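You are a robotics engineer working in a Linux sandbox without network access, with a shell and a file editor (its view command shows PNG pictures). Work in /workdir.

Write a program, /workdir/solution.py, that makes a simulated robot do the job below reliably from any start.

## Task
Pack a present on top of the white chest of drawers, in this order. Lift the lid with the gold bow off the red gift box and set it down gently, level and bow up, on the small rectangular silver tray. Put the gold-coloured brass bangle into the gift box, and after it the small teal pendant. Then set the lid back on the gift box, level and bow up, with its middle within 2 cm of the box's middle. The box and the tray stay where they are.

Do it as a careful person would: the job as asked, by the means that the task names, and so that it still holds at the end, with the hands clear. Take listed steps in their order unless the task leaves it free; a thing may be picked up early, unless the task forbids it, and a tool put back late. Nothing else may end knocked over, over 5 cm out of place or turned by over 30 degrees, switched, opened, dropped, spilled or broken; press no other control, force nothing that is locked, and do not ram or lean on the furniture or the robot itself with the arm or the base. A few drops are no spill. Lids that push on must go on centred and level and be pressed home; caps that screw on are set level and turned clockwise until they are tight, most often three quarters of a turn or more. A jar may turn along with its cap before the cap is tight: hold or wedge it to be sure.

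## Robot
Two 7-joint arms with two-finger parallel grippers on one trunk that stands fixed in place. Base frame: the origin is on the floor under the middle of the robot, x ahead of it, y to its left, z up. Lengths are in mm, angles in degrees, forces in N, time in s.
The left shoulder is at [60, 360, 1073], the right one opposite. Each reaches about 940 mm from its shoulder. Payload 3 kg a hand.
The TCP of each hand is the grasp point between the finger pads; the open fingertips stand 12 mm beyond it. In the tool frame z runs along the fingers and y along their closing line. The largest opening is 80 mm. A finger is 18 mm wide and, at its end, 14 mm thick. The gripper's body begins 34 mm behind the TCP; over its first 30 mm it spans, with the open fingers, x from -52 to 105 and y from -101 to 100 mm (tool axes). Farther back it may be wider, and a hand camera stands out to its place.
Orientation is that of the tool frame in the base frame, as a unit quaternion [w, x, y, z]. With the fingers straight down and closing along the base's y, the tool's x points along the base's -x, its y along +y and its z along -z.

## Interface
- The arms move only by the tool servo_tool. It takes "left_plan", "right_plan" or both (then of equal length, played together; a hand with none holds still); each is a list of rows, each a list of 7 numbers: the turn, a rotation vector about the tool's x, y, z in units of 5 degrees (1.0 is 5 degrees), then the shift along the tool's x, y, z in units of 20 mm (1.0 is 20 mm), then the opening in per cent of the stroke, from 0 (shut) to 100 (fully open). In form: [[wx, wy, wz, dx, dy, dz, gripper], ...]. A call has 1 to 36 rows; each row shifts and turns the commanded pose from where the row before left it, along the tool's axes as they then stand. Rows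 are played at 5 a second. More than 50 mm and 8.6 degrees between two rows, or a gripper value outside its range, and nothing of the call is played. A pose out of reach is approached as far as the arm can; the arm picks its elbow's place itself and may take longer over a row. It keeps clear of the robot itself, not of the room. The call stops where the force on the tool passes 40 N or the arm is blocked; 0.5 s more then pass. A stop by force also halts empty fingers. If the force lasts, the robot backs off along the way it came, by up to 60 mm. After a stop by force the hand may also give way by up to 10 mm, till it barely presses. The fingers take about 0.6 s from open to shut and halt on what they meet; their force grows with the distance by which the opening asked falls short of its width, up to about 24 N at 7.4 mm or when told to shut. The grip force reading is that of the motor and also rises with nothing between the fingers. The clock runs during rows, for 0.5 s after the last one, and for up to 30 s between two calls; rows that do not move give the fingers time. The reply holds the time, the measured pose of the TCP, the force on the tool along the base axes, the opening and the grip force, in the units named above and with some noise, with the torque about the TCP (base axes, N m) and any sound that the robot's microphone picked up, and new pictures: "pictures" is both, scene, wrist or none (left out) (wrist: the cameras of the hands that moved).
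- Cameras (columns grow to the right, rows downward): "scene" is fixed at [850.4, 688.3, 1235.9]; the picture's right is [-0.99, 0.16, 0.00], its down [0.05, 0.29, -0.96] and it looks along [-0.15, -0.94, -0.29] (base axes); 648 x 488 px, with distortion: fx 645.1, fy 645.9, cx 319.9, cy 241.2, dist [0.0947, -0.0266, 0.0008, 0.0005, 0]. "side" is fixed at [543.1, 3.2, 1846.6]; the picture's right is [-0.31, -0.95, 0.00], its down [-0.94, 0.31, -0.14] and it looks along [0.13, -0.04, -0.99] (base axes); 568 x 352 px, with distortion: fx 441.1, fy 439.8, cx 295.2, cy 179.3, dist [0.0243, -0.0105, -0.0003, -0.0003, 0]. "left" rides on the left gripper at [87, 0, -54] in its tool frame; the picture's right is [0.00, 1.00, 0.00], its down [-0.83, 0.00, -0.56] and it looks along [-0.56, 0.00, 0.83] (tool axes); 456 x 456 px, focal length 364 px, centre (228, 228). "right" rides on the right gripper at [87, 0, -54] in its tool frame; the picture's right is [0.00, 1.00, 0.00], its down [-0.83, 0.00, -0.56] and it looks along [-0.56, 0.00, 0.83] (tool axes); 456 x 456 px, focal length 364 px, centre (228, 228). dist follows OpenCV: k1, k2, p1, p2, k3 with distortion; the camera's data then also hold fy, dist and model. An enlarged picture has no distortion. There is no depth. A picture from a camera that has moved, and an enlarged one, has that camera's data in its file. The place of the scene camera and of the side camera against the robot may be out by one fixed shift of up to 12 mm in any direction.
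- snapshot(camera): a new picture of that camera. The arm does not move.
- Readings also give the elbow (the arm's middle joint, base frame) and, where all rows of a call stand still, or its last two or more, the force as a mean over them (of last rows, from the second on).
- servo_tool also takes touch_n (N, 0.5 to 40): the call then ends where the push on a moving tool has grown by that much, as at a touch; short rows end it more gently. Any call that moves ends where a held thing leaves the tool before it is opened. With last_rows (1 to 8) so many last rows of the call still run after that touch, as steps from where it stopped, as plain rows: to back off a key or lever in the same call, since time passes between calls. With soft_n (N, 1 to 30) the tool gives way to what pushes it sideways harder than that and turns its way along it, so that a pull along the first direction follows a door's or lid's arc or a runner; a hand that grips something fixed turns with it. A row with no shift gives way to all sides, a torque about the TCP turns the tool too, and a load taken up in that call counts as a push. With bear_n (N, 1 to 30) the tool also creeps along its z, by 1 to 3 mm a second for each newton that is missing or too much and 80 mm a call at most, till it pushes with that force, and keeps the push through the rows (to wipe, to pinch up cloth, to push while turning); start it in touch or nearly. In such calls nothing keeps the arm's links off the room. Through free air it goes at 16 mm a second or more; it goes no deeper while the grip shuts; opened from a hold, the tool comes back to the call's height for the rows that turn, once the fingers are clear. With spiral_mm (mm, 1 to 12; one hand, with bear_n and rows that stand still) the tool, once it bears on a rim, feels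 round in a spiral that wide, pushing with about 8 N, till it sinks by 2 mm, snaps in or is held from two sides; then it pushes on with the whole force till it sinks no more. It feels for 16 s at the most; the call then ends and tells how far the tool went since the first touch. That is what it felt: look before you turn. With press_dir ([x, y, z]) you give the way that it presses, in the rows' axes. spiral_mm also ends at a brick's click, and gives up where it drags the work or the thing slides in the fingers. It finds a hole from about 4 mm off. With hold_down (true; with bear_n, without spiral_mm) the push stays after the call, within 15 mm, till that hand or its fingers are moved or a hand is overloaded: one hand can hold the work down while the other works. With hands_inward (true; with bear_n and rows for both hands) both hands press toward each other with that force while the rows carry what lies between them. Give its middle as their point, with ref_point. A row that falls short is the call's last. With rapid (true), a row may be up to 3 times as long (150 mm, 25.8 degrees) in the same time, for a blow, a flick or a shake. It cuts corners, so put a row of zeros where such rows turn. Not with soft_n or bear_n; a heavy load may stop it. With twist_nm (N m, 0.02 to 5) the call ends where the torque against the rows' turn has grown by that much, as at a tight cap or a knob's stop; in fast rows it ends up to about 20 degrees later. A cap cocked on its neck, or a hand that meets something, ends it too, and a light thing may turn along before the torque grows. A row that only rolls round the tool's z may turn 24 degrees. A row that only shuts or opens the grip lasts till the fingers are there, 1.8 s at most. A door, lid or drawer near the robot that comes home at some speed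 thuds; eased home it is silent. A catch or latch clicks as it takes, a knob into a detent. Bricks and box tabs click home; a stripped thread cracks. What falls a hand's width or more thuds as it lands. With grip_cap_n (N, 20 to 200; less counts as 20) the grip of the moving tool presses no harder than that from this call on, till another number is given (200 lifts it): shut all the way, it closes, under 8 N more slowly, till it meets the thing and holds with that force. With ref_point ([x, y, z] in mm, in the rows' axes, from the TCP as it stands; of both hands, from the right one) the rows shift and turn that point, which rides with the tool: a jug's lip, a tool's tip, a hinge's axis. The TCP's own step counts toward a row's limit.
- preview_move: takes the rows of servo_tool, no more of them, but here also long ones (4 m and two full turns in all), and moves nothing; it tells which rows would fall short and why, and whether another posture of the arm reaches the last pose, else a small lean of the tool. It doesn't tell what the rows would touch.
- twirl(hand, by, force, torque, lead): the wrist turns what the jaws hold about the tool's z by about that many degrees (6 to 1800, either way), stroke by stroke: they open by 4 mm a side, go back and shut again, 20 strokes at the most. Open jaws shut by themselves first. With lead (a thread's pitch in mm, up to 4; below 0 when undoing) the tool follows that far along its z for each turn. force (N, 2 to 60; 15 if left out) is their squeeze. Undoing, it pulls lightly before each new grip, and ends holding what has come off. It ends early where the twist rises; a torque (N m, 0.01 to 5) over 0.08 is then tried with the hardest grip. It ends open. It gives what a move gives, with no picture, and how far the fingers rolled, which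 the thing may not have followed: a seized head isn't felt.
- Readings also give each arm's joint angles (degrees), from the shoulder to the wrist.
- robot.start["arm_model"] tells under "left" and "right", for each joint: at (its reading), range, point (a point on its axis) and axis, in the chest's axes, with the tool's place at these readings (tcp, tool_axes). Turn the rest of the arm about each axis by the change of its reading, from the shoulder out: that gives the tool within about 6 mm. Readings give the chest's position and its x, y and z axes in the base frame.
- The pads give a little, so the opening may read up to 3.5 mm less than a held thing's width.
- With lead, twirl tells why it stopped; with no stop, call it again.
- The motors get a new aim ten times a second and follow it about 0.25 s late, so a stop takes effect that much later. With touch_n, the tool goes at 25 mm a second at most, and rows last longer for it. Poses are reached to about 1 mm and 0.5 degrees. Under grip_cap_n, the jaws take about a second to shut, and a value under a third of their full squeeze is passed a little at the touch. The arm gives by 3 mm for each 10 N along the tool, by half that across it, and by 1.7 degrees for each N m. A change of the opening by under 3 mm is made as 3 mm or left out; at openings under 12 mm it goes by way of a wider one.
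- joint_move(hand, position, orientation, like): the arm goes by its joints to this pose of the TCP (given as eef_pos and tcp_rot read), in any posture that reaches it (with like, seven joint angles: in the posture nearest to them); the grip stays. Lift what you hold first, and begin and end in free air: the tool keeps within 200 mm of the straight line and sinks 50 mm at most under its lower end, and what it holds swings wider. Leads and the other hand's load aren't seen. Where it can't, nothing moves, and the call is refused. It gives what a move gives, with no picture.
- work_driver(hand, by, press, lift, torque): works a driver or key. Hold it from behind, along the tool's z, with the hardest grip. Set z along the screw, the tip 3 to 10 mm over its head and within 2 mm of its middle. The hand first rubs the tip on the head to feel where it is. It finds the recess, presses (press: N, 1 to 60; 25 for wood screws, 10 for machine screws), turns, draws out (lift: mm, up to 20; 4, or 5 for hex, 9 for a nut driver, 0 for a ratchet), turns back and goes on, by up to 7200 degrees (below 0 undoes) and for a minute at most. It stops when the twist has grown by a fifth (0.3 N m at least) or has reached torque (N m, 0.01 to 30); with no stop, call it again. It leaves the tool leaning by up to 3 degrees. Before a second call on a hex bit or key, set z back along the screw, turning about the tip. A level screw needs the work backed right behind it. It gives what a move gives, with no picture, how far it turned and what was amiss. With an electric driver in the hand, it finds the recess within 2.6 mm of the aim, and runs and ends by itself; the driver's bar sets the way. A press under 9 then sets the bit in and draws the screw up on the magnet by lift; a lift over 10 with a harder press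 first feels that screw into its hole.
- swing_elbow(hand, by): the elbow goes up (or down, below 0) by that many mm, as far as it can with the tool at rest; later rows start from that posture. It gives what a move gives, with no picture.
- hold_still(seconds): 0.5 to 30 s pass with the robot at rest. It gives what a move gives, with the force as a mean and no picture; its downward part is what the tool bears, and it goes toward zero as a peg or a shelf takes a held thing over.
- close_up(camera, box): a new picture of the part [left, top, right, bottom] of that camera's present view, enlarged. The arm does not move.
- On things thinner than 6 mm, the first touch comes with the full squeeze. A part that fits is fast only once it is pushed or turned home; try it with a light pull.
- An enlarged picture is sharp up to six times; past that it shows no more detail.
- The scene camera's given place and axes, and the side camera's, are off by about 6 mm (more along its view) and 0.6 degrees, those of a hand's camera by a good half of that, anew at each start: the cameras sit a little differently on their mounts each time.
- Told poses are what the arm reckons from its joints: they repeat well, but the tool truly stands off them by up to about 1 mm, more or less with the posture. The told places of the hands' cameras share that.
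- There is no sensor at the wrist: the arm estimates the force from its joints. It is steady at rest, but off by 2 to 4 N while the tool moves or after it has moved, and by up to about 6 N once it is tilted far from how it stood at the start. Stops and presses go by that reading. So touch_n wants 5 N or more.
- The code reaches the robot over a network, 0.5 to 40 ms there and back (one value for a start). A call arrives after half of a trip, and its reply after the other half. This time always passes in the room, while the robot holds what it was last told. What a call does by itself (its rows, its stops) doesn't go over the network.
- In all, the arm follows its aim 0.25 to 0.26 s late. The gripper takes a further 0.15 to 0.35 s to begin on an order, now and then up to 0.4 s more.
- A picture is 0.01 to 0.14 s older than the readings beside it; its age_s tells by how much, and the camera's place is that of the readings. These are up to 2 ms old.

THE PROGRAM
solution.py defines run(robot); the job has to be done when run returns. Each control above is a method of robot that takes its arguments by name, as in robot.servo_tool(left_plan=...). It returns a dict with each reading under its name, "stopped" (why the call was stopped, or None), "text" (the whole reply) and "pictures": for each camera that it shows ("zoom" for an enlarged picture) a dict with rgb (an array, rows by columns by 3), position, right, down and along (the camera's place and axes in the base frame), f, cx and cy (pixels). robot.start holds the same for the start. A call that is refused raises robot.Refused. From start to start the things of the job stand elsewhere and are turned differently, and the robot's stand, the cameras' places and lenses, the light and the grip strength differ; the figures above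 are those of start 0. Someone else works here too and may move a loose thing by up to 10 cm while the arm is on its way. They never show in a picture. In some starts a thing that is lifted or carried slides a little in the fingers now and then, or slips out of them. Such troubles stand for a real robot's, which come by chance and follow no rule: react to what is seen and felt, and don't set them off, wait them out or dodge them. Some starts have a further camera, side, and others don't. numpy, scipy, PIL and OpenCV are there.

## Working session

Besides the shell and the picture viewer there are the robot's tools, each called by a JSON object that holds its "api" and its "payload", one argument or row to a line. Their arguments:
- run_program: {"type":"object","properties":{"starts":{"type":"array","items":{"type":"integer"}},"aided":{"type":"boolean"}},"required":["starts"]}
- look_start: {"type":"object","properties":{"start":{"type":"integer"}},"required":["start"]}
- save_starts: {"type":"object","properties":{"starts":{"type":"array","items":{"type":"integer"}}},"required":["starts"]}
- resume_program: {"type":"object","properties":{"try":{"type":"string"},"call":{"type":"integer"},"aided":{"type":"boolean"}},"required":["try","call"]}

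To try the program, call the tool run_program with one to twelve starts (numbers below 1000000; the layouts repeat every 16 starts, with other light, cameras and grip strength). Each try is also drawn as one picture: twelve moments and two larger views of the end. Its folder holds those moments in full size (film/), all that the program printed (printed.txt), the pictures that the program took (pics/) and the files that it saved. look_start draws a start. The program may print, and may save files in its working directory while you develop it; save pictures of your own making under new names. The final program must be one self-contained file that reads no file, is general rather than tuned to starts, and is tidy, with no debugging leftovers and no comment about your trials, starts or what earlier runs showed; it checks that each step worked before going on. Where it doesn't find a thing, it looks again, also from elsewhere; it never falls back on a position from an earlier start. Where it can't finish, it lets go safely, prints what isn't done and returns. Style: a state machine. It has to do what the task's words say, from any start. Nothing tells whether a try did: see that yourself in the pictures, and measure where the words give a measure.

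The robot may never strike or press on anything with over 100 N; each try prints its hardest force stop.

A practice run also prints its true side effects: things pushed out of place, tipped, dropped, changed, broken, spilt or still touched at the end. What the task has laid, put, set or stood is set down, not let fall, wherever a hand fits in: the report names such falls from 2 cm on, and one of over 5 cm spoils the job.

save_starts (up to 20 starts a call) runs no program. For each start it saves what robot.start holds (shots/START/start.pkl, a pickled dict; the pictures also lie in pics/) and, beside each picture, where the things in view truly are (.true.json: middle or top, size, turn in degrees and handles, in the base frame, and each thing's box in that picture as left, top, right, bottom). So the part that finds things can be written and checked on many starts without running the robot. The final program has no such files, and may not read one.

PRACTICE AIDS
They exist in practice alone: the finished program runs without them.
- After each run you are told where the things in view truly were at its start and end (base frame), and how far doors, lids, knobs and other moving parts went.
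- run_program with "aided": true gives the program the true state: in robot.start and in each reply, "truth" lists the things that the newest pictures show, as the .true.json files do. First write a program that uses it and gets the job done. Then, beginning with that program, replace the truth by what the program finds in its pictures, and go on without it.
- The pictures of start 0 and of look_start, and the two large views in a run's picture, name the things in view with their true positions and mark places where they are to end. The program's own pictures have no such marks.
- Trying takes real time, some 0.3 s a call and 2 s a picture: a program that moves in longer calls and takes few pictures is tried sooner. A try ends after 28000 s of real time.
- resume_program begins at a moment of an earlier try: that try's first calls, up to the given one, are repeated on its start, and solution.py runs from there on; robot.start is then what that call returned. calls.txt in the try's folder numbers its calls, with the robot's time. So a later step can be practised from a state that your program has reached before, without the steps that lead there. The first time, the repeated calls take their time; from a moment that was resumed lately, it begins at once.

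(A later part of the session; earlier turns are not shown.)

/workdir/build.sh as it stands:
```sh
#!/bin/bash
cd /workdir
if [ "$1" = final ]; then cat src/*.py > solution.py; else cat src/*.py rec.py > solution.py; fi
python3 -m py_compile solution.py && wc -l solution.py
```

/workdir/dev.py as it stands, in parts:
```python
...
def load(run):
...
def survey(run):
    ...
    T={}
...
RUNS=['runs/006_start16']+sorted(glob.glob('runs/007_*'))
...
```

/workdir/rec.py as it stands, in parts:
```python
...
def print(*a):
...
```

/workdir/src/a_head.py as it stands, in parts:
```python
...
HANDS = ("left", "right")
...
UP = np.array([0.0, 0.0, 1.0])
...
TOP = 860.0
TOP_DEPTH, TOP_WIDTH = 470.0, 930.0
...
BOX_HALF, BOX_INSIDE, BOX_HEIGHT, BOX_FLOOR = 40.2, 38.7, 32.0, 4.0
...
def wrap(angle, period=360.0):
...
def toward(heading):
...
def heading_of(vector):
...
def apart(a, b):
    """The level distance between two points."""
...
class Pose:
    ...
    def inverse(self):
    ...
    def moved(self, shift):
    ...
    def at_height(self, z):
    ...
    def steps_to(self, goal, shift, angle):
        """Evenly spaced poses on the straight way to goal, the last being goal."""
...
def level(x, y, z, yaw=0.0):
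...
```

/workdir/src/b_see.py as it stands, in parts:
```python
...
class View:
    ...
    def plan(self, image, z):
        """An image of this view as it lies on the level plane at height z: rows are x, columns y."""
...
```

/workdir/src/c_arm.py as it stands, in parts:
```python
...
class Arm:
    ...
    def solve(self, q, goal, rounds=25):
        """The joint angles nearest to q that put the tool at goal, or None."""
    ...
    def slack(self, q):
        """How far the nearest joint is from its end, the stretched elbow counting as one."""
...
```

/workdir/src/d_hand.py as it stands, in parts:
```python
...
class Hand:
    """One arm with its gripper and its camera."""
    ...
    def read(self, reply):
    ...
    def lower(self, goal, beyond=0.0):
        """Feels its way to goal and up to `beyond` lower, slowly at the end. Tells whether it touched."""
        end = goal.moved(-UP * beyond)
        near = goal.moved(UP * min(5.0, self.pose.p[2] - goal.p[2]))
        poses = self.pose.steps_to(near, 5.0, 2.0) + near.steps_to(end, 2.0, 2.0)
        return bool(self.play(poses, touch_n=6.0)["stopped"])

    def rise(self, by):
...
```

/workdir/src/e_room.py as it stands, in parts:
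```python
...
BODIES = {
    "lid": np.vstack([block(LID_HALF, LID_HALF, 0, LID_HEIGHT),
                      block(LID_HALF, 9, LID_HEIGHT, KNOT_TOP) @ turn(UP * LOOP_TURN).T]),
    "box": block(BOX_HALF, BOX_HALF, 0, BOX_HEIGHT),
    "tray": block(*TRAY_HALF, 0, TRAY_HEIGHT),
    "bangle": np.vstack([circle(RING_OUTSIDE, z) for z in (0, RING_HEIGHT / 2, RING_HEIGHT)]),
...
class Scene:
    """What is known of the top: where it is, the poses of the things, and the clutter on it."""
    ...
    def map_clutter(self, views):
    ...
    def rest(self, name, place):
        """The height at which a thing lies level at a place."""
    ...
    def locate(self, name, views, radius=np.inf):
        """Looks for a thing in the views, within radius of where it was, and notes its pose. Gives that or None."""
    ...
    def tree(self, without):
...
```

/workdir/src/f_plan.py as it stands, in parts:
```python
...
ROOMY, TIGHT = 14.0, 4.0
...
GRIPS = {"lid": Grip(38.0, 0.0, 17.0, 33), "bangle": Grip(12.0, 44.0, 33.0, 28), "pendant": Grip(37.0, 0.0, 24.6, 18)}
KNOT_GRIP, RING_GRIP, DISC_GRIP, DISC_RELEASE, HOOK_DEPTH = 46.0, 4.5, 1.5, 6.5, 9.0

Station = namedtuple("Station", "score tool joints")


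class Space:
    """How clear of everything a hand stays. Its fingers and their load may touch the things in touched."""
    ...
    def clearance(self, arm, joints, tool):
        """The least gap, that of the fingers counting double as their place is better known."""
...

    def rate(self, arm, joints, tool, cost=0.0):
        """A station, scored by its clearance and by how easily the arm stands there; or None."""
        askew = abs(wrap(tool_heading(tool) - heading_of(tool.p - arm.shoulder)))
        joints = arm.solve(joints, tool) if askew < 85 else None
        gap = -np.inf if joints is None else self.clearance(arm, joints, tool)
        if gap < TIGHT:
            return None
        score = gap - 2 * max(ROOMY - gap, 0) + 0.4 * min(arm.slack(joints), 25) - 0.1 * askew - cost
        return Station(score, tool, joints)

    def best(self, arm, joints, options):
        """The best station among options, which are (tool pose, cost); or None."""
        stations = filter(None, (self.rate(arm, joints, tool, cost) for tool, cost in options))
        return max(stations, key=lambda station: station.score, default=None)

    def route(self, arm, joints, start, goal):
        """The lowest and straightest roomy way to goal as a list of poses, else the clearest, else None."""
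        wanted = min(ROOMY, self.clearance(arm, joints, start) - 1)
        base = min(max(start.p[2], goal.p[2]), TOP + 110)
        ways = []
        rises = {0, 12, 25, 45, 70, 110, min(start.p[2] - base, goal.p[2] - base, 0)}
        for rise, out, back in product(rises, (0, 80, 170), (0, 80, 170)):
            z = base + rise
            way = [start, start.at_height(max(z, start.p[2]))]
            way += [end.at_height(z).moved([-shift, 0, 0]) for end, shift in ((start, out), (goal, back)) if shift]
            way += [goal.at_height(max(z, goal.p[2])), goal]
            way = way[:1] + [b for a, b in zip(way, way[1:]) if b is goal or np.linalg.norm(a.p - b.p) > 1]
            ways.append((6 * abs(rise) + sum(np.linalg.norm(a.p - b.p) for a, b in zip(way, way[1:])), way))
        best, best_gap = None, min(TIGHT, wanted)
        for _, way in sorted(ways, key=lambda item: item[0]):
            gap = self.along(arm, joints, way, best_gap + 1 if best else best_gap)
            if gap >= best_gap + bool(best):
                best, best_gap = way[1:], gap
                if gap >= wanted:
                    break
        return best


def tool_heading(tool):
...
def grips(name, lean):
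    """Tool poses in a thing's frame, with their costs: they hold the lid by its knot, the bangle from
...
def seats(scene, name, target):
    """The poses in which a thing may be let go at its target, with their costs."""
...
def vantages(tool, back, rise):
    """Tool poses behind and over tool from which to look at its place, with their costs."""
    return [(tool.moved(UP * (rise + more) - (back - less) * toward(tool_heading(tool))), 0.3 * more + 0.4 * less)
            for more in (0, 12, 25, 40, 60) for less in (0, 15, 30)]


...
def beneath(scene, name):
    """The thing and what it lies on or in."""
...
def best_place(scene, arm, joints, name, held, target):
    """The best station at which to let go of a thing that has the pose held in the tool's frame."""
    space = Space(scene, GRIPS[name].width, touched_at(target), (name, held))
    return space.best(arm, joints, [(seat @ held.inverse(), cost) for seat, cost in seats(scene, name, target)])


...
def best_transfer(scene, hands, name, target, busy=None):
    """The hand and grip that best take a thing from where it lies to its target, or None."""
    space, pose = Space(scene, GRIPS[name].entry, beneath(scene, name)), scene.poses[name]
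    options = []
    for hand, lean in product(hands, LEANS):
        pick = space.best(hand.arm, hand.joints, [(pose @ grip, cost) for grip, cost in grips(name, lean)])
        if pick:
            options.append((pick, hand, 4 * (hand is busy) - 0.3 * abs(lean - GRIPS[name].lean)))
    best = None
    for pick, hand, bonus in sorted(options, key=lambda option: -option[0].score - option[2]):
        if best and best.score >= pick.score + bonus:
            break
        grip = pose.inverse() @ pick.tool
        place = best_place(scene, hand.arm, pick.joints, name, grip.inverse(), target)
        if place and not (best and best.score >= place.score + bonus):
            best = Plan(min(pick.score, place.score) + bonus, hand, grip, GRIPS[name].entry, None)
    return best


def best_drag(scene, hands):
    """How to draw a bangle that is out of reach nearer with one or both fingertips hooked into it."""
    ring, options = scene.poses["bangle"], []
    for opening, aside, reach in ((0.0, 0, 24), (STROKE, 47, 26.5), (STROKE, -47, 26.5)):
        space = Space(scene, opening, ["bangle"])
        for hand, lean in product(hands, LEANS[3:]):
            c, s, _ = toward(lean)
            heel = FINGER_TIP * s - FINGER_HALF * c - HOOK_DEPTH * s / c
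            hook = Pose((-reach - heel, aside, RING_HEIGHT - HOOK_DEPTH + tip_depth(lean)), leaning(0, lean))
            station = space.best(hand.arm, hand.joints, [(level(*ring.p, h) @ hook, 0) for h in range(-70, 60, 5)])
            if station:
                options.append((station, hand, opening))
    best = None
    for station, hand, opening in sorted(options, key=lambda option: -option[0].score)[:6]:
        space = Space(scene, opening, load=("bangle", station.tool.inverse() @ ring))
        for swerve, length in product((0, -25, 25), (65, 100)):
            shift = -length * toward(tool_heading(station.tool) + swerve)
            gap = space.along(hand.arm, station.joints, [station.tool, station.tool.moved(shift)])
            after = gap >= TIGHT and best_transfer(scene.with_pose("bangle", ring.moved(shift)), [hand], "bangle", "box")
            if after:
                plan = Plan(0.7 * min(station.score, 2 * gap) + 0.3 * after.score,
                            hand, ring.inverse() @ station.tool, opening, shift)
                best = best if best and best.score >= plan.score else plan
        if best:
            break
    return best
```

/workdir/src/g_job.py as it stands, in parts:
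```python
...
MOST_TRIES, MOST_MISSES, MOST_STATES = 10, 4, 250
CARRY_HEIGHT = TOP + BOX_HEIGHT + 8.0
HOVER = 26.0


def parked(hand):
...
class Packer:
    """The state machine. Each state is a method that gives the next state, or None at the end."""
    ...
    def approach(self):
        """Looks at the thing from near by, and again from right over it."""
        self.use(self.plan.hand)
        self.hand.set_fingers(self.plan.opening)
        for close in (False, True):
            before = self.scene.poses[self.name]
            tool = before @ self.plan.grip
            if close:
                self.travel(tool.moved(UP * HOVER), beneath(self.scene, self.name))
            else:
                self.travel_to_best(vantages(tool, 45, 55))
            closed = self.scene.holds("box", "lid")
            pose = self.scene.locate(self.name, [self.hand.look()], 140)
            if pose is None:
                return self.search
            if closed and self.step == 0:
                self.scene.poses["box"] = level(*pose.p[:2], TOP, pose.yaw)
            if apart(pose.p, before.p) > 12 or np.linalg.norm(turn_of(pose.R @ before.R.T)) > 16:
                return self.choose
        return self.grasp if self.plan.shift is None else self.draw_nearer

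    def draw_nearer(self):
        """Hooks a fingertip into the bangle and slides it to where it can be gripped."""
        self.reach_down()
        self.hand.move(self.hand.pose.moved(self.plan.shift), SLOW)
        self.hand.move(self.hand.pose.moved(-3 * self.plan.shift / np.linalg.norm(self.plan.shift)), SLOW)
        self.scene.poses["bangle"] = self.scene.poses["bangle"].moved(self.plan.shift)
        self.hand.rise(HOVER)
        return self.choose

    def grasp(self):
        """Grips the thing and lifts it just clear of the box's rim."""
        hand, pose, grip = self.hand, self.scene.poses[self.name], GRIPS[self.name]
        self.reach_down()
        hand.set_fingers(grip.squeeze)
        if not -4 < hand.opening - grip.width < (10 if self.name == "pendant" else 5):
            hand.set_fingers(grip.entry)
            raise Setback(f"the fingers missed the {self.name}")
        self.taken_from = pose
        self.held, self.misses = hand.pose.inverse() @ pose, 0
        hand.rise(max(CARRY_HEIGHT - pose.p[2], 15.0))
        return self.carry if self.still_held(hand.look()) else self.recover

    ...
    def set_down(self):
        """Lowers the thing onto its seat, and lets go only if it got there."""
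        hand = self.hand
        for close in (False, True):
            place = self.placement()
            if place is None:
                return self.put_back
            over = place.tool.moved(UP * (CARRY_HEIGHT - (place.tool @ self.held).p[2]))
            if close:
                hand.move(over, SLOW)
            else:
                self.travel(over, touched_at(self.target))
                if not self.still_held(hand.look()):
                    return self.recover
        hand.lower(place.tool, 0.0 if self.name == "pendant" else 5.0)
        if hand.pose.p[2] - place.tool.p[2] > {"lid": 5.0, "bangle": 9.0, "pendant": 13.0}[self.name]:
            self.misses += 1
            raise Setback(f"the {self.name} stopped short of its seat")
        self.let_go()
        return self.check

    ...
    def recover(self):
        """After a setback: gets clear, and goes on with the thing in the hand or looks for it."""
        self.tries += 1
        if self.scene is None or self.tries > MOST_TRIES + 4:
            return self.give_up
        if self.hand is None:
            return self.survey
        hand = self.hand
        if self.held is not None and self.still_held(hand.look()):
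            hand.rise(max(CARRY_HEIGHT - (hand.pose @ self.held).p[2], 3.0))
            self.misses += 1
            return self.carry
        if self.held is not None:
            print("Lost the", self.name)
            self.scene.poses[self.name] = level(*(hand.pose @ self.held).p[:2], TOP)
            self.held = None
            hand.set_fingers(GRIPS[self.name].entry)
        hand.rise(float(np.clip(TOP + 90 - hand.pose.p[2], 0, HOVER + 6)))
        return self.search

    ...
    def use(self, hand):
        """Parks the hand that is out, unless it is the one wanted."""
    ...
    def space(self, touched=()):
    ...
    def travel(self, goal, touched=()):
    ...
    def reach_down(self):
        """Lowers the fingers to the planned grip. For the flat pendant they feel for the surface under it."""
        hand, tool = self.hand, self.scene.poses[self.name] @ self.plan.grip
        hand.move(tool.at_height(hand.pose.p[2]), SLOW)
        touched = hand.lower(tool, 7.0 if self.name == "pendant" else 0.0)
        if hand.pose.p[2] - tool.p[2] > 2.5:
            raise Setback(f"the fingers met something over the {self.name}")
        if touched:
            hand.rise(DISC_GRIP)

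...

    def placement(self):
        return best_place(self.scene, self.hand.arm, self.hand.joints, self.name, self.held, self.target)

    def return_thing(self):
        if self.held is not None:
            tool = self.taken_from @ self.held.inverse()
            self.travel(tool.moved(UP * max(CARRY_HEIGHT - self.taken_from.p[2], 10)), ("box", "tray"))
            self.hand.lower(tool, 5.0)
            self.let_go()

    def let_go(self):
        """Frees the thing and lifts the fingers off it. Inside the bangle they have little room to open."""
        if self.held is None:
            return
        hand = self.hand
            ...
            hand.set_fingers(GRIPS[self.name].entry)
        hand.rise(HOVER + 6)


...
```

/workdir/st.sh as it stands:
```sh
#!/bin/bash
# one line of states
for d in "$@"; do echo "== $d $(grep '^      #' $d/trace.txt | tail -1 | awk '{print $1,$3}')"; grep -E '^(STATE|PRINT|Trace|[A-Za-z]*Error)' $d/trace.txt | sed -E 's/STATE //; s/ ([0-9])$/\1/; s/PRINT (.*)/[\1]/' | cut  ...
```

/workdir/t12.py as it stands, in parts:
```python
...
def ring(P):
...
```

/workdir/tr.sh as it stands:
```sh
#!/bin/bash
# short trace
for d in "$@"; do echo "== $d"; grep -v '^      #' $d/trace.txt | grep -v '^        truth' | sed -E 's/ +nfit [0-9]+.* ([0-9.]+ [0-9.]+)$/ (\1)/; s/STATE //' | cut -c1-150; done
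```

```bash
cd /workdir && ./st.sh runs/009*; ./tr.sh runs/009_start22 | head -40; grep -B6 -A3 'STOP' runs/009_start19/trace.txt | grep -v truth | cut -c1-260
```

```text
== runs/009_start17 #104 t=156
survey0 OK0 choose0 approach1 choose1 approach1 [Setback: no clear way] recover1 search1 choose1 approach1 [Setback: no clear way] recover1 search1 choose1 approach1 [Setback: no clear way] recover1 search1 choose1 approach1 [Setback: no clear way] recover1 search1 choose1 approach1 [Setback: no clear way] recover1 search1 choose1 give_up1 [Not done: the bangle into the box; the pendant into the box; the lid onto the box] 
== runs/009_start19 #134 t=180
survey0 OK0 OK1 OK2 OK3 choose3 finish3 [The present is packed.] 
== runs/009_start22 #138 t=197
survey0 choose0 approach0 grasp0 carry0 set_down0 [Setback: no clear way] recover0 carry0 set_down0 [Setback: no clear way] recover0 carry0 set_down0 [Setback: no clear way] recover0 carry0 set_down0 [Setback: no clear way] recover0 carry0 set_down0 [Setback: no clear way] recover0 carry0 put_back0 survey0 choose0 approach0 grasp0 carry0 set_down0 [Setback: no clear way] recover0 carry0 set_down0 [Setback: no clear way] recover0 carry0 set_down0 [Setback: no clear way] recover0 carry0 set_down0 [Setback: no clear way] recover0 carry0 set_down0 [Setback: no clear way] recover0 carry0 put_back0 survey0 choose0 give_up0 [Not done: the lid onto the tray; the bangle into the box; the pendant into the box; the lid onto the box] 
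== runs/009_start31 #96 t=149
survey0 OK0 choose0 approach1 [Setback: no clear way] recover1 search1 choose1 approach1 [Setback: no clear way] recover1 search1 choose1 approach1 [Setback: no clear way] recover1 search1 choose1 approach1 [Setback: no clear way] recover1 search1 choose1 approach1 [Setback: no clear way] recover1 search1 choose1 give_up1 [Not done: the bangle into the box; the pendant into the box; the lid onto the box] 
== runs/009_start22
survey 0
    locate tray -> [894.0, 120.0, 860.0] yaw -84.0 tilt 0.0   nfit 0 
    locate lid -> [810.2, -24.1, 867.3] yaw -0.2 tilt 0.5 (0.63 1.00)
    locate bangle -> [940.7, -268.7, 860.0] yaw 0.0 tilt 0.0 (0.92 1.00)
    locate pendant -> [636.1, 19.2, 860.0] yaw 133.3 tilt 0.0 (0.90 1.00)
choose 0
    plan lid left score 21 lean 39 head 1
approach 0
    locate lid -> [808.5, -25.1, 866.0] yaw 0.1 tilt 0.0 (0.77 0.93)
    locate lid -> [808.9, -25.2, 866.0] yaw 0.0 tilt 0.0 (0.80 0.69)
grasp 0
    still_held True held [-28.9   0.4  40.3] (1.00 0.41)
carry 0
    still_held True held [-28.7  -0.5  40.4] (1.00 0.49)
set_down 0
PRINT Setback: no clear way
recover 0
    still_held True held [-28.7  -0.5  40.4] (1.00 0.49)
carry 0
    still_held True held [-28.7  -0.5  40.4] (1.00 0.49)
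set_down 0
PRINT Setback: no clear way
recover 0
    still_held True held [-28.7  -0.5  40.5] (1.00 0.49)
carry 0
    still_held True held [-28.7  -0.5  40.5] (1.00 0.49)
set_down 0
PRINT Setback: no clear way
recover 0
    still_held True held [-28.7  -0.5  40.4] (1.00 0.49)
carry 0
    still_held True held [-28.7  -0.5  40.4] (1.00 0.49)
set_down 0
PRINT Setback: no clear way
recover 0
    still_held True held [-28.7  -0.5  40.4] (1.00 0.49)
carry 0
    still_held True held [-28.7  -0.5  40.4] (1.00 0.49)
set_down 0
      #63 r t=98 n=5 [799.1, -72.2, 932.9] op 35.3 F[-1, 0, -1] q[35, 47, -16, 74, -6, 46, -128] 
      #64 r t=99 n=1 [797.7, -72.1, 921.2] op 35.3 F[0, 2, -1] q[35, 48, -16, 75, -6, 45, -128] 
      #65 r t=100 n=1 [797.6, -71.8, 921.3] op 35.3 F[0, 2, -1] q[35, 48, -16, 75, -6, 45, -128] PIC 
    still_held True held [-4.9 -0.1 20.7]   nfit 1 [800.0, -73.0, 900.2] yaw -32.4 tilt 0.5 0.96 0.61
      #66 r t=100 n=1 [798.7, -71.8, 921.2] op 35.3 F[0, 1, -2] q[34, 48, -15, 75, -6, 45, -129] 
      #67 r t=104 n=12 [798.7, -73.4, 883.5] op 35.3 F[0, 2, 1] q[34, 51, -14, 75, -6, 41, -128] STOP stopped in row 12 (right hand): the force on the tool changed by as much as was asked; the commanded pose now lies on the row's line, as far along as the tool
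      #68 r t=105 n=2 [798.3, -73.3, 883.3] op 12.2 F[0, 0, 0] q[34, 51, -14, 75, -6, 41, -128] 
      #69 r t=107 n=5 [798.2, -73.6, 915.6] op 12.2 F[2, 1, -1] q[33, 48, -14, 75, -6, 44, -128] 
STATE check 1
--
      #79 r t=117 n=1 [666.4, -108.8, 902.1] op 37.1 F[0, 1, 1] q[21, 25, 1, 115, -2, 24, -177] 
      #80 r t=118 n=1 [666.2, -108.9, 901.8] op 37.1 F[0, 0, 0] q[21, 25, 1, 115, -2, 24, -177] PIC 
    locate pendant -> [667.2, -108.1, 860.0] yaw 46.9 tilt 0.0   nfit 2 [667.1, -108.1, 859.8] yaw 51.5 tilt 0.0 1.00 1.00 | [667.2, -108.1, 860.0] yaw 51.9 tilt 0.0 1.00 1.00
STATE grasp 2
      #81 r t=119 n=3 [668.4, -108.6, 901.8] op 37.1 F[-1, 1, 1] q[23, 26, 0, 115, -3, 25, -172] 
      #82 r t=122 n=11 [666.4, -107.9, 873.6] op 37.1 F[-1, 1, 1] q[23, 29, 0, 115, -4, 22, -171] STOP stopped in row 10 (right hand): the force on the tool passed its limit at 40 N (the readings are from after the stop); the commanded pose is now the measured
      #83 r t=122 n=1 [666.2, -108.0, 875.2] op 37.1 F[0, 2, -1] q[22, 28, 0, 115, -3, 22, -172] 
      #84 r t=123 n=2 [666.2, -108.1, 875.2] op 23.8 F[0, 2, -1] q[22, 28, 0, 115, -3, 22, -172] 
      #85 r t=125 n=6 [666.2, -108.3, 914.4] op 23.8 F[0, 1, 0] q[22, 24, 1, 115, -4, 26, -172] 
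```

View /workdir/runs/009_start19/film.png

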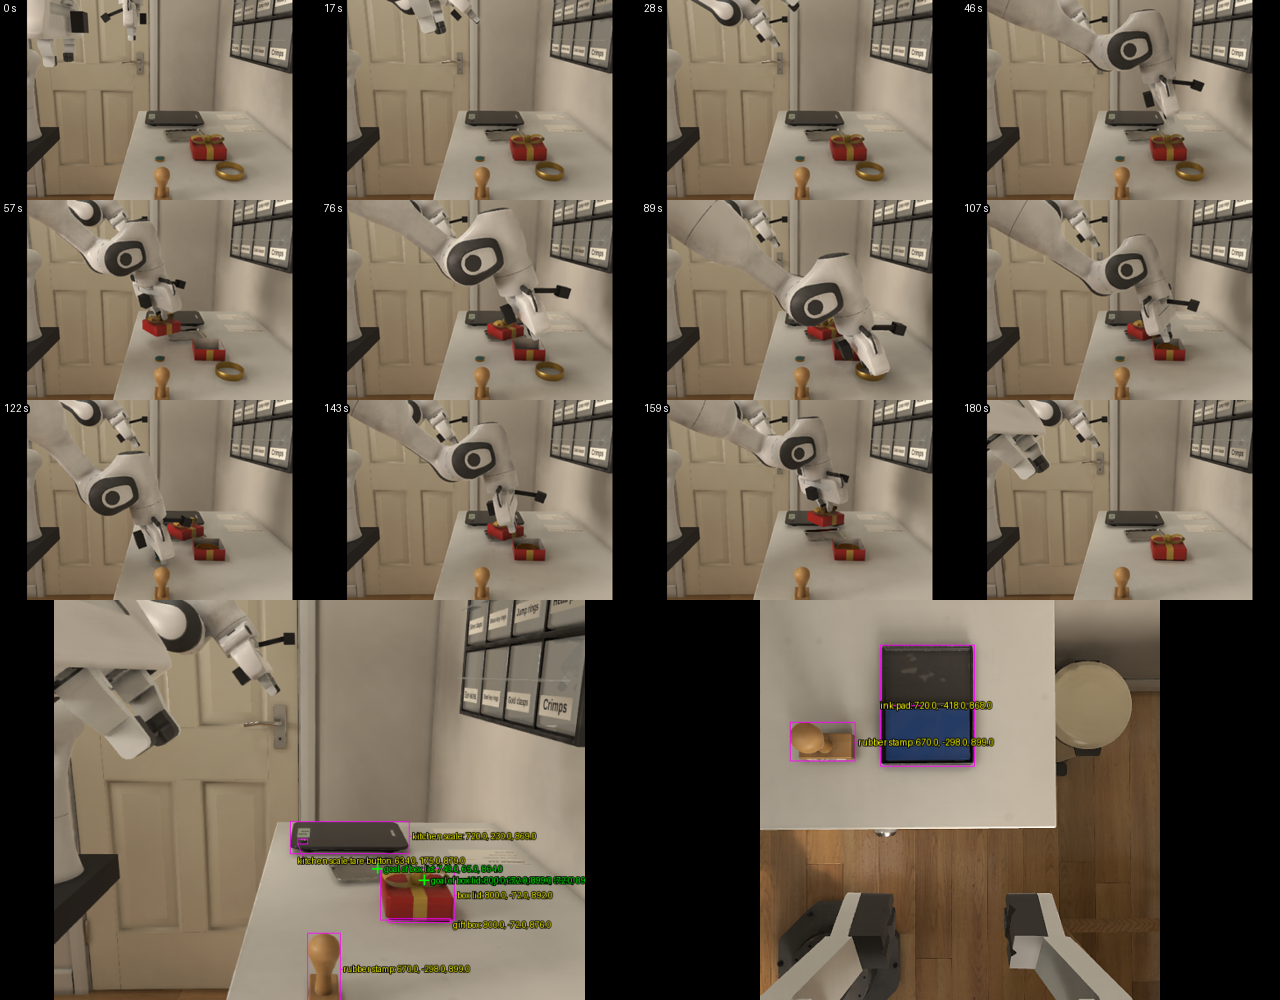

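```bash
cd /workdir && cat > ed.py <<'E'
def sub(f,a,b,n=1):
    s=open(f).read(); assert s.count(a)>=1,(f,a); assert n!=1 or s.count(a)==1,(f,a,s.count(a)); open(f,'w').write(s.replace(a,b))
A,B,C,D,E_,F,G=['src/%s.py'%n for n in ('a_head','b_see','c_arm','d_hand','e_room','f_plan','g_job')]
E
python3 - <<'E'
from ed import *
sub(D,'''        end = goal.moved(-UP * beyond)
        near = goal.moved(UP * min(5.0, self.pose.p[2] - goal.p[2]))
        poses = self.pose.steps_to(near, 5.0, 2.0) + near.steps_to(end, 2.0, 2.0)
''','''        end = goal.moved(-UP * beyond)
        near = goal.moved(UP * min(3.0, self.pose.p[2] - goal.p[2]))
        poses = self.pose.steps_to(near, 2.2, 2.0) + near.steps_to(end, 0.7, 2.0)
''')
sub(F,'''Station = namedtuple("Station", "score tool joints")
''','''CARRY_HEIGHT, HOVER = TOP + BOX_HEIGHT + 8.0, 20.0

Station = namedtuple("Station", "score tool joints")


def lift_at(scene, place):
    """How far the hand goes straight up and down over a thing at this place."""
    at_box = "box" in scene.poses and apart(place, scene.poses["box"].p) < 70
    return max(HOVER, CARRY_HEIGHT - place[2] if at_box else 0)
''')
sub(F,'''    def rate(self, arm, joints, tool, cost=0.0):
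        """A station, scored by its clearance and by how easily the arm stands there; or None."""
        askew = abs(wrap(tool_heading(tool) - heading_of(tool.p - arm.shoulder)))
        joints = arm.solve(joints, tool) if askew < 85 else None
        gap = -np.inf if joints is None else self.clearance(arm, joints, tool)
        if gap < TIGHT:
            return None
''','''    def rate(self, arm, joints, tool, cost, lift):
        """A station, scored by its clearance, also when lifted, and by how easily the arm stands there; or None."""
        askew, gap = abs(wrap(tool_heading(tool) - heading_of(tool.p - arm.shoulder))), np.inf
        for pose in (tool.moved(UP * lift), tool) if lift else (tool,):
            joints = arm.solve(joints, pose) if askew < 85 else None
            gap = -np.inf if joints is None else min(gap, self.clearance(arm, joints, pose))
            if gap < TIGHT:
                return None
''')
sub(F,'''    def best(self, arm, joints, options):''','''    def best(self, arm, joints, options, lift=0.0):''')
sub(F,"self.rate(arm, joints, tool, cost) for","self.rate(arm, joints, tool, cost, lift) for")
sub(F,'''        wanted = min(ROOMY, self.clearance(arm, joints, start) - 1)
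''','''        there = arm.solve(joints, goal)
        now = self.clearance(arm, joints, start) - 1
        wanted = min(ROOMY, now, np.inf if there is None else self.clearance(arm, there, goal) - 1)
''')
sub(F,"best, best_gap = None, min(TIGHT, wanted)","best, best_gap = None, min(TIGHT - 2, now)")
sub(F,'''    return [(tool.moved(UP * (rise + more) - (back - less) * toward(tool_heading(tool))), 0.3 * more + 0.4 * less)
            for more in (0, 12, 25, 40, 60) for less in (0, 15, 30)]
''','''    return [(tool.moved(UP * (rise + higher) - (back + farther) * toward(tool_heading(tool))),
             0.3 * abs(higher) + 0.4 * abs(farther))
            for higher in (-30, -15, 0, 12, 25, 40, 60) for farther in (-30, -15, 0, 15, 30)]
''')
sub(F,'''    return space.best(arm, joints, [(seat @ held.inverse(), cost) for seat, cost in seats(scene, name, target)])
''','''    options = seats(scene, name, target)
    return space.best(arm, joints, [(seat @ held.inverse(), cost) for seat, cost in options],
                      lift_at(scene, options[0][0].p))
''')
sub(F,'''[(pose @ grip, cost) for grip, cost in grips(name, lean)])
''','''[(pose @ grip, cost) for grip, cost in grips(name, lean)],
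                          lift_at(scene, pose.p))
''')
sub(F,'''            station = space.best(hand.arm, hand.joints, [(level(*ring.p, h) @ hook, 0) for h in range(-70, 60, 5)])
''','''            hooks = [(level(*ring.p, heading) @ hook, 0) for heading in range(-70, 60, 5)]
            station = space.best(hand.arm, hand.joints, hooks, HOOK_LIFT)
''')
sub(F,"KNOT_GRIP, RING_GRIP, DISC_GRIP, DISC_RELEASE, HOOK_DEPTH = 46.0, 4.5, 1.5, 6.5, 9.0","KNOT_GRIP, RING_GRIP, DISC_GRIP, DISC_RELEASE = 46.0, 4.5, 1.5, 6.5\nHOOK_DEPTH, HOOK_LIFT = 9.0, 15.0")
sub(G,'''CARRY_HEIGHT = TOP + BOX_HEIGHT + 8.0
HOVER = 26.0
''','')
sub(G,'''                self.travel(tool.moved(UP * HOVER), beneath(self.scene, self.name))
''','''                self.travel(tool.moved(UP * (lift_at(self.scene, before.p) if self.plan.shift is None else HOOK_LIFT)))
''')
sub(G,"        self.hand.rise(HOVER)\n","        self.hand.rise(HOOK_LIFT)\n")
sub(G,"hand.rise(max(CARRY_HEIGHT - pose.p[2], 15.0))","hand.rise(lift_at(self.scene, pose.p))")
sub(G,"Grips the thing and lifts it just clear of the box's rim.","Grips the thing and lifts it just clear.")
sub(G,"over = place.tool.moved(UP * (CARRY_HEIGHT - (place.tool @ self.held).p[2]))","over = place.tool.moved(UP * lift_at(self.scene, (place.tool @ self.held).p))")
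sub(G,'''7.0 if self.name == "pendant" else 0.0''','''5.0 if self.name == "pendant" else 0.0''')
sub(G,"hand.rise(max(CARRY_HEIGHT - (hand.pose @ self.held).p[2], 3.0))","hand.rise(float(np.clip(CARRY_HEIGHT - (hand.pose @ self.held).p[2], 0, self.lift())))")
sub(G,"hand.rise(float(np.clip(TOP + 90 - hand.pose.p[2], 0, HOVER + 6)))","hand.rise(float(np.clip(TOP + 90 - hand.pose.p[2], 0, self.lift())))")
sub(G,'''tool.moved(UP * max(CARRY_HEIGHT - self.taken_from.p[2], 10)), ("box", "tray"))''','''tool.moved(UP * lift_at(self.scene, self.taken_from.p)), ("box", "tray"))''')
sub(G,"        hand.rise(HOVER + 6)\n","        hand.rise(lift_at(self.scene, self.scene.poses[self.name].p))\n")
sub(G,'''    def placement(self):''','''    def lift(self):
        return lift_at(self.scene, [*self.hand.pose.p[:2], TOP + BOX_FLOOR])

    def placement(self):''')
E
cat > dry.py <<'E'
# kinematic dry run: real survey scene, perfect looks afterwards
from dev import *
import os
from multiprocessing import Pool
def scenes():
    out={}
    for run in RUNS+['runs/009_start19']+sys.argv[2:]:
        L,V,M,T=survey(run); V=[v for v in V if v.call>0][:6]
        sc=Scene(V)
        for n in ('tray','lid','bangle','pendant'): sc.locate(n,V)
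        sc.poses['box']=level(*sc.poses['lid'].p[:2],TOP,sc.poses['lid'].yaw); sc.poses['lid']=sc.poses['box'].moved(UP*6)
        sc.map_clutter(V)
        k=[i for i,(n,kw,r) in enumerate(L) if r.get('pictures')][6]
        out[int(run.split('start')[1])%16]=(sc.__dict__,L[0][2],L[min(k+1,len(L)-1)][2])
    pickle.dump(out,open('v/scenes.pkl','wb'))
if sys.argv[1]=='make': scenes(); sys.exit()
S=pickle.load(open('v/scenes.pkl','rb'))
class Rob:
    Refused=type('R',(Exception,),{})
def one(job):
    lay,seed=job; d,start,after=S[lay]; log=[]; rng=np.random.default_rng(seed)
    rob=Rob(); rob.start=start
    P=Packer(rob); sc=Scene.__new__(Scene); sc.__dict__=dict(d); sc.poses=dict(d['poses']); P.scene=sc
    note=''
    if seed:
        name=['bangle','pendant'][seed%2]; tree=sc.tree([name])
        while True:
            a=rng.uniform(0,360); q=sc.poses[name].moved(toward(a)*rng.uniform(40,100))
            if tree.query(q(BODIES[name]))[0].min()>12 and sc.front+30<q.p[0]<sc.front+TOP_DEPTH-45 and tree.query(q.p+UP*6)[0]>20: break
        sc.poses[name]=q; note='%s->%s'%(name,q.p[:2].round())
    worst=[99,0]
    def play(self,poses,**o):
        for p in poses:
            q=self.arm.solve(self.joints,p)
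            if q is None: log.append('!IK'); continue
            self.joints=q; self.pose=p
        if P.held is not None: worst[1]=max(worst[1],(self.pose@P.held).p[2]-TOP)
        self.opening=GRIPS[P.name].width if self.asked==GRIPS[P.name].squeeze and (P.plan.shift is None) else self.asked
        return {'stopped':None}
    Hand.play=play
    class V_:
        def without(s,p): return s
    Hand.look=lambda s:V_()
    Scene.locate=lambda s,n,v,r=0:s.poses[n].at_height(s.rest(n,s.poses[n].p)) if s.poses.update({n:s.poses[n].at_height(s.rest(n,s.poses[n].p))}) is None else 0
    Packer.still_held=lambda s,v:True
    globals()['tray_is_gone']=lambda *a:False
    def survey_(s): log.append('survey'); s.use(None); return s.choose
    Packer.survey=survey_; Packer.unfold=lambda s:s.choose
    globals()['print']=lambda *a:log.append('['+' '.join(map(str,a))+']')
    for h in P.hands:
        h.read(after)
        for p in h.pose.steps_to(parked(h),30,8): h.joints=h.arm.solve(h.joints,p); h.pose=p
    rd=Packer.reach_down
    def reach(s):
        t=s.scene.poses[s.name]@s.plan.grip
        log.append('%s%s:%s%.0f/%.0f(%.0f)'%(s.name[0],'' if s.plan.shift is None else 'DRAG',s.hand.name[0].upper(),180-t.tilt,wrap(tool_heading(t)),s.plan.score)); rd(s)
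    P.reach_down=lambda:reach(P)
    t=time.time()
    try: P.run()
    except Exception as e:
        import traceback; log.append(traceback.format_exc()[-400:])
    ok='packed' in log[-1]
    return ok,'%2d %d %s %s t%.0f h%.0f %s'%(lay,seed,'ok ' if ok else 'BAD',note,time.time()-t,worst[1],' '.join(log[:-1] if ok else log)[:330])
import builtins
if __name__=='__main__':
    seeds=eval(sys.argv[1]); lays=eval(sys.argv[2]) if len(sys.argv)>2 else sorted(S)
    with Pool(os.cpu_count(),maxtasksperchild=1) as p: R=p.map(one,[(l,s) for l in lays for s in seeds],1)
    for ok,r in R:
        if len(R)<30 or not ok or '[' in r.split(' t')[1] or '!' in r: builtins.print(r)
    builtins.print(sum(ok for ok,_ in R),'of',len(R))
E
nproc; export OMP_NUM_THREADS=1 OPENBLAS_NUM_THREADS=1; time python3 dry.py make && time python3 dry.py '[0]'
```

```text
2
 0 0 BAD  t1 h40 l:L35/1(17) Traceback (most recent call last):
  File "/workdir/dry.py", line 59, in one
    try: P.run()
         ~~~~~^^
  File "<string>", line 1136, in run
  File "<string>", line 1257, in carry
  File "<string>", line 525, in tray_is_gone
  File "<string>", line 516, in tray_cues
AttributeError: 'V_' object has no attribute
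 1 0 BAD  t1 h40 l:R35/1(21) Traceback (most recent call last):
  File "/workdir/dry.py", line 59, in one
    try: P.run()
         ~~~~~^^
  File "<string>", line 1136, in run
  File "<string>", line 1257, in carry
  File "<string>", line 525, in tray_is_gone
  File "<string>", line 516, in tray_cues
AttributeError: 'V_' object has no attribute
 2 0 BAD  t1 h40 l:R30/1(28) Traceback (most recent call last):
  File "/workdir/dry.py", line 59, in one
    try: P.run()
         ~~~~~^^
  File "<string>", line 1136, in run
  File "<string>", line 1257, in carry
  File "<string>", line 525, in tray_is_gone
  File "<string>", line 516, in tray_cues
AttributeError: 'V_' object has no attribute
 3 0 BAD  t1 h40 l:R15/0(30) Traceback (most recent call last):
  File "/workdir/dry.py", line 59, in one
    try: P.run()
         ~~~~~^^
  File "<string>", line 1136, in run
  File "<string>", line 1257, in carry
  File "<string>", line 525, in tray_is_gone
  File "<string>", line 516, in tray_cues
AttributeError: 'V_' object has no attribute
 6 0 BAD  t2 h40 l:L42/1(17) Traceback (most recent call last):
  File "/workdir/dry.py", line 59, in one
    try: P.run()
         ~~~~~^^
  File "<string>", line 1136, in run
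  File "<string>", line 1257, in carry
  File "<string>", line 525, in tray_is_gone
  File "<string>", line 516, in tray_cues
AttributeError: 'V_' object has no attribute
 7 0 BAD  t1 h40 l:R20/1(31) Traceback (most recent call last):
  File "/workdir/dry.py", line 59, in one
    try: P.run()
         ~~~~~^^
  File "<string>", line 1136, in run
  File "<string>", line 1257, in carry
  File "<string>", line 525, in tray_is_gone
  File "<string>", line 516, in tray_cues
AttributeError: 'V_' object has no attribute
 8 0 BAD  t1 h40 l:R35/1(20) Traceback (most recent call last):
  File "/workdir/dry.py", line 59, in one
    try: P.run()
         ~~~~~^^
  File "<string>", line 1136, in run
  File "<string>", line 1257, in carry
  File "<string>", line 525, in tray_is_gone
  File "<string>", line 516, in tray_cues
AttributeError: 'V_' object has no attribute
 9 0 BAD  t1 h40 l:L15/1(30) Traceback (most recent call last):
  File "/workdir/dry.py", line 59, in one
    try: P.run()
         ~~~~~^^
  File "<string>", line 1136, in run
  File "<string>", line 1257, in carry
  File "<string>", line 525, in tray_is_gone
  File "<string>", line 516, in tray_cues
AttributeError: 'V_' object has no attribute
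11 0 BAD  t1 h40 l:L25/1(29) Traceback (most recent call last):
  File "/workdir/dry.py", line 59, in one
    try: P.run()
         ~~~~~^^
  File "<string>", line 1136, in run
  File "<string>", line 1257, in carry
  File "<string>", line 525, in tray_is_gone
  File "<string>", line 516, in tray_cues
AttributeError: 'V_' object has no attribute
12 0 BAD  t1 h40 l:R25/1(29) Traceback (most recent call last):
  File "/workdir/dry.py", line 59, in one
    try: P.run()
         ~~~~~^^
  File "<string>", line 1136, in run
  File "<string>", line 1257, in carry
  File "<string>", line 525, in tray_is_gone
  File "<string>", line 516, in tray_cues
AttributeError: 'V_' object has no attribute
14 0 BAD  t1 h40 l:L30/1(27) Traceback (most recent call last):
  File "/workdir/dry.py", line 59, in one
    try: P.run()
         ~~~~~^^
  File "<string>", line 1136, in run
  File "<string>", line 1257, in carry
  File "<string>", line 525, in tray_is_gone
  File "<string>", line 516, in tray_cues
AttributeError: 'V_' object has no attribute
15 0 BAD  t1 h40 l:R20/1(30) Traceback (most recent call last):
  File "/workdir/dry.py", line 59, in one
    try: P.run()
         ~~~~~^^
  File "<string>", line 1136, in run
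  File "<string>", line 1257, in carry
  File "<string>", line 525, in tray_is_gone
  File "<string>", line 516, in tray_cues
AttributeError: 'V_' object has no attribute
0 of 12
real	1m24.080s
user	1m26.246s
sys	0m4.365s

real	0m6.372s
user	0m11.469s
sys	0m0.353s
```

```bash
cd /workdir && sed -i "s/globals()\['tray_is_gone'\]/Packer.run.__globals__['tray_is_gone']/; s/globals()\['print'\]/Packer.run.__globals__['print']/" dry.py && export OMP_NUM_THREADS=1 OPENBLAS_NUM_THREADS=1; time python3 dry.py '[0]'
```

```text
 0 0 ok   t7 h52 l:L35/1(17) b:R20/15(26) p:R30/-1(27) l:L35/-19(23)
 1 0 ok   t11 h52 l:R35/1(21) bDRAG:R42/-35(11) b:R35/30(8) p:R35/32(17) l:R35/35(27)
 2 0 BAD  t9 h52 l:R30/1(28) b:R25/-30(18) [Setback: no clear place to look from] [Setback: no clear place to look from] [Setback: no clear place to look from] [Setback: no clear place to look from] [Setback: no clear place to look from] !IK !IK [Not done: the pendant into the box; the lid onto the box]
 3 0 ok   t6 h52 l:R15/0(30) b:R20/8(26) p:R15/15(33) l:R15/33(35)
 6 0 ok   t12 h52 l:L42/1(17) bDRAG:R42/-10(16) b:R30/-8(27) p:R20/-9(35) l:L42/-9(19)
 7 0 BAD  t9 h52 l:R20/1(31) b:R20/-0(30) [Setback: no clear place to look from] [Setback: no clear place to look from] [Setback: no clear place to look from] [Setback: no clear place to look from] [Setback: no clear place to look from] [Not done: the pendant into the box; the lid onto the box]
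 8 0 ok   t8 h52 l:R35/1(20) b:R30/15(17) p:R35/-2(16) l:R39/3(25)
 9 0 ok   t11 h52 l:L15/1(30) bDRAG:R42/15(16) b:R30/7(25) p:R15/29(34) l:L20/-16(32)
11 0 ok   t6 h52 l:L25/1(29) b:R25/-0(25) p:R15/27(37) l:L25/-11(31)
12 0 ok   t6 h52 l:R25/1(29) b:R20/22(31) p:R45/-9(-1) l:R25/42(35)
14 0 ok   t6 h52 l:L30/1(27) b:L20/15(6) p:L25/-33(28) l:L25/-17(35)
15 0 ok   t11 h52 l:R20/1(30) bDRAG:R35/0(23) b:R20/15(30) p:R20/-47(35) l:R20/33(36)
10 of 12
real	0m55.596s
user	1m40.044s
sys	0m0.341s
```

```bash
cd /workdir && cat > t14.py <<'E'
from dev import *
S=pickle.load(open('v/scenes.pkl','rb'))
for lay in (2,7,12):
    d,start,after=S[lay]; sc=Scene.__new__(Scene); sc.__dict__=dict(d)
    rob=type('R',(),{'start':start})()
    H=[Hand(rob,n) for n in HANDS]
    for h in H:
        h.read(after)
        for p in h.pose.steps_to(parked(h),30,8): h.joints=h.arm.solve(h.joints,p); h.pose=p
    print(lay,sc.front,sc.poses)
    sc.poses['lid']=sc.poses['tray'].moved(UP*9); sc.poses['bangle']=sc.poses['box'].moved(UP*4)
    pl=best_transfer(sc,H,'pendant','box'); t=sc.poses['pendant']@pl.grip; h=pl.hand
    print(h.name,t,tool_heading(t),pl.score); print(h.arm.low,h.arm.high)
    h.arm.slack=lambda q:10
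    for v,c in [(t,0)]+vantages(t,45,55)[::6]:
        q=h.arm.solve(h.joints,v); print(v.p.round(),None if q is None else (q.round(),round(Space(sc,37).clearance(h.arm,q,v))))
E
python3 t14.py
```

```text
2 524.0 {'tray': [688.0, 120.0, 860.0] yaw -24.0 tilt 0.0, 'lid': [839.4, -24.7, 866.0] yaw -0.4 tilt 0.0, 'bangle': [812.0, -249.1, 860.0] yaw 0.0 tilt 0.0, 'pendant': [654.4, -176.0, 860.0] yaw 75.3 tilt 0.0, 'box': [839.4, -24.7, 860.0] yaw -0.4 tilt 0.0}
right [654.4, -176.0, 876.6] yaw 112.8 tilt 155.0 -67.15914832532562 23.80067793544331
[-164.  -99. -164.    6. -164.  -33. -209.] [164.  99. 164. 174. 164. 179. 119.]
[ 654. -176.  877.] (array([ -2.,  32.,  27., 108., -50.,  55., -57.]), 11)
[ 649. -162.  902.] (array([ -3.,  29.,  30., 108., -48.,  57., -58.]), 30)
[ 643. -148.  917.] (array([ -3.,  28.,  32., 108., -48.,  59., -57.]), 30)
[ 637. -135.  932.] (array([ -3.,  27.,  34., 107., -47.,  62., -57.]), 30)
[ 631. -121.  944.] (array([ -3.,  27.,  35., 107., -46.,  64., -57.]), 30)
[ 625. -107.  957.] (array([ -3.,  27.,  37., 106., -45.,  66., -57.]), 30)
[ 649. -162.  992.] (array([ -4.,  21.,  32., 107., -41.,  64., -65.]), 30)
7 570.0 {'tray': [678.0, -76.0, 860.0] yaw -4.0 tilt 0.0, 'lid': [855.7, -124.4, 866.0] yaw 0.2 tilt 0.0, 'bangle': [856.8, -275.8, 860.0] yaw -0.0 tilt 0.0, 'pendant': [632.2, -173.2, 860.0] yaw -74.0 tilt 0.0, 'box': [855.7, -124.4, 860.0] yaw 0.2 tilt 0.0}
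right [632.2, -173.2, 875.7] yaw 121.0 tilt 165.0 -59.039681778784825 -4.911320144980795
[-164.  -99. -164.    6. -164.  -33. -209.] [164.  99. 164. 174. 164. 179. 119.]
[ 632. -173.  876.] (array([  4.,  25.,  18., 116., -35.,  42., -75.]), 7)
[ 625. -160.  901.] (array([  3.,  22.,  20., 117., -33.,  44., -75.]), 12)
[ 617. -147.  916.] (array([  3.,  21.,  22., 117., -32.,  46., -75.]), 19)
[ 609. -135.  931.] (array([  2.,  19.,  24., 117., -31.,  48., -74.]), 30)
[ 601. -122.  943.] (array([  2.,  18.,  26., 117., -30.,  50., -74.]), 30)
[ 594. -109.  956.] (array([  2.,  17.,  28., 117., -30.,  52., -73.]), 30)
[ 625. -160.  991.] (array([  3.,  14.,  21., 115., -25.,  53., -82.]), 30)
12 522.0 {'tray': [734.0, 164.0, 860.0] yaw -4.0 tilt 0.0, 'lid': [820.9, -26.0, 866.0] yaw -0.3 tilt 0.0, 'bangle': [589.0, -105.7, 860.0] yaw -0.0 tilt 0.0, 'pendant': [942.6, -173.2, 860.0] yaw 126.4 tilt 0.0, 'box': [820.9, -26.0, 860.0] yaw -0.3 tilt 0.0}
right [942.6, -173.2, 877.1] yaw 171.4 tilt 135.0 -8.58718609957863 -4.303301712054985
[-164.  -99. -164.    6. -164.  -33. -209.] [164.  99. 164. 174. 164. 179. 119.]
[ 943. -173.  877.] (array([  26.,   75.,  -28.,   48.,    5.,   20., -148.]), 10)
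[ 928. -171.  902.] (array([  28.,   66.,  -26.,   60.,   -0.,   16., -146.]), 19)
[ 913. -169.  917.] (array([  29.,   61.,  -24.,   67.,   -6.,   14., -142.]), 19)
[ 898. -166.  932.] (array([  29.,   56.,  -23.,   74.,  -12.,   13., -138.]), 24)
[ 883. -164.  944.] (array([  29.,   51.,  -22.,   79.,  -18.,   12., -134.]), 27)
[ 868. -162.  957.] (array([  29.,   47.,  -21.,   83.,  -24.,   12., -129.]), 16)
[ 928. -171.  992.] (array([  25.,   56.,  -20.,   62.,   -9.,   23., -144.]), -36)
```

```bash
cd /workdir && python3 - <<'E'
from ed import *
sub(F,"if askew < 85 else None","if askew < 100 else None")
sub(F,'''        score = gap - 2 * max(ROOMY - gap, 0) + 0.4 * min(arm.slack(joints), 25) - 0.1 * askew - cost
        return Station(score, tool, joints)
''','''        ease = 0.4 * min(arm.slack(joints), 25) - 0.1 * askew - max(askew - 75, 0)
        return Station(gap - 2 * max(ROOMY - gap, 0) + ease - cost, tool, joints)
''')
E
export OMP_NUM_THREADS=1 OPENBLAS_NUM_THREADS=1; time python3 dry.py 'range(0,7)'
```

```text
 3 5 ok  pendant->[ 697. -192.] t9 h52 l:R15/0(30) b:R20/8(26) [Setback: no clear way] p:R15/30(19) l:R15/33(36)
 7 6 ok  bangle->[ 798. -290.] t6 h52 l:R20/1(31) b:R30/-75(23) [Setback: no clear place to look from] p:R15/-59(-3) l:R20/22(36)
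 9 2 ok  bangle->[930. -44.] t14 h52 l:L15/1(30) bDRAG:R42/5(24) b:R30/22(14) [Setback: no clear way] p:R15/36(35) !IK !IK l:L20/-16(32)
11 4 ok  bangle->[ 960. -247.] t9 h52 l:L25/1(29) [Setback: no clear way] b:R39/7(11) p:R15/35(37) l:L25/-11(31)
14 4 BAD bangle->[938.  92.] t11 h40 l:L30/1(27) [No clear way to take the bangle] survey [No clear way to take the bangle] survey [No clear way to take the bangle] survey [Not done: the bangle into the box; the pendant into the box; the lid onto the box]
14 6 BAD bangle->[949. 111.] t10 h40 l:L30/1(27) [No clear way to take the bangle] survey [No clear way to take the bangle] survey [No clear way to take the bangle] survey [Not done: the bangle into the box; the pendant into the box; the lid onto the box]
82 of 84
real	5m36.180s
user	11m3.436s
sys	0m2.461s
```

```bash
cd /workdir && ./build.sh
```

```text
1558 solution.py
```

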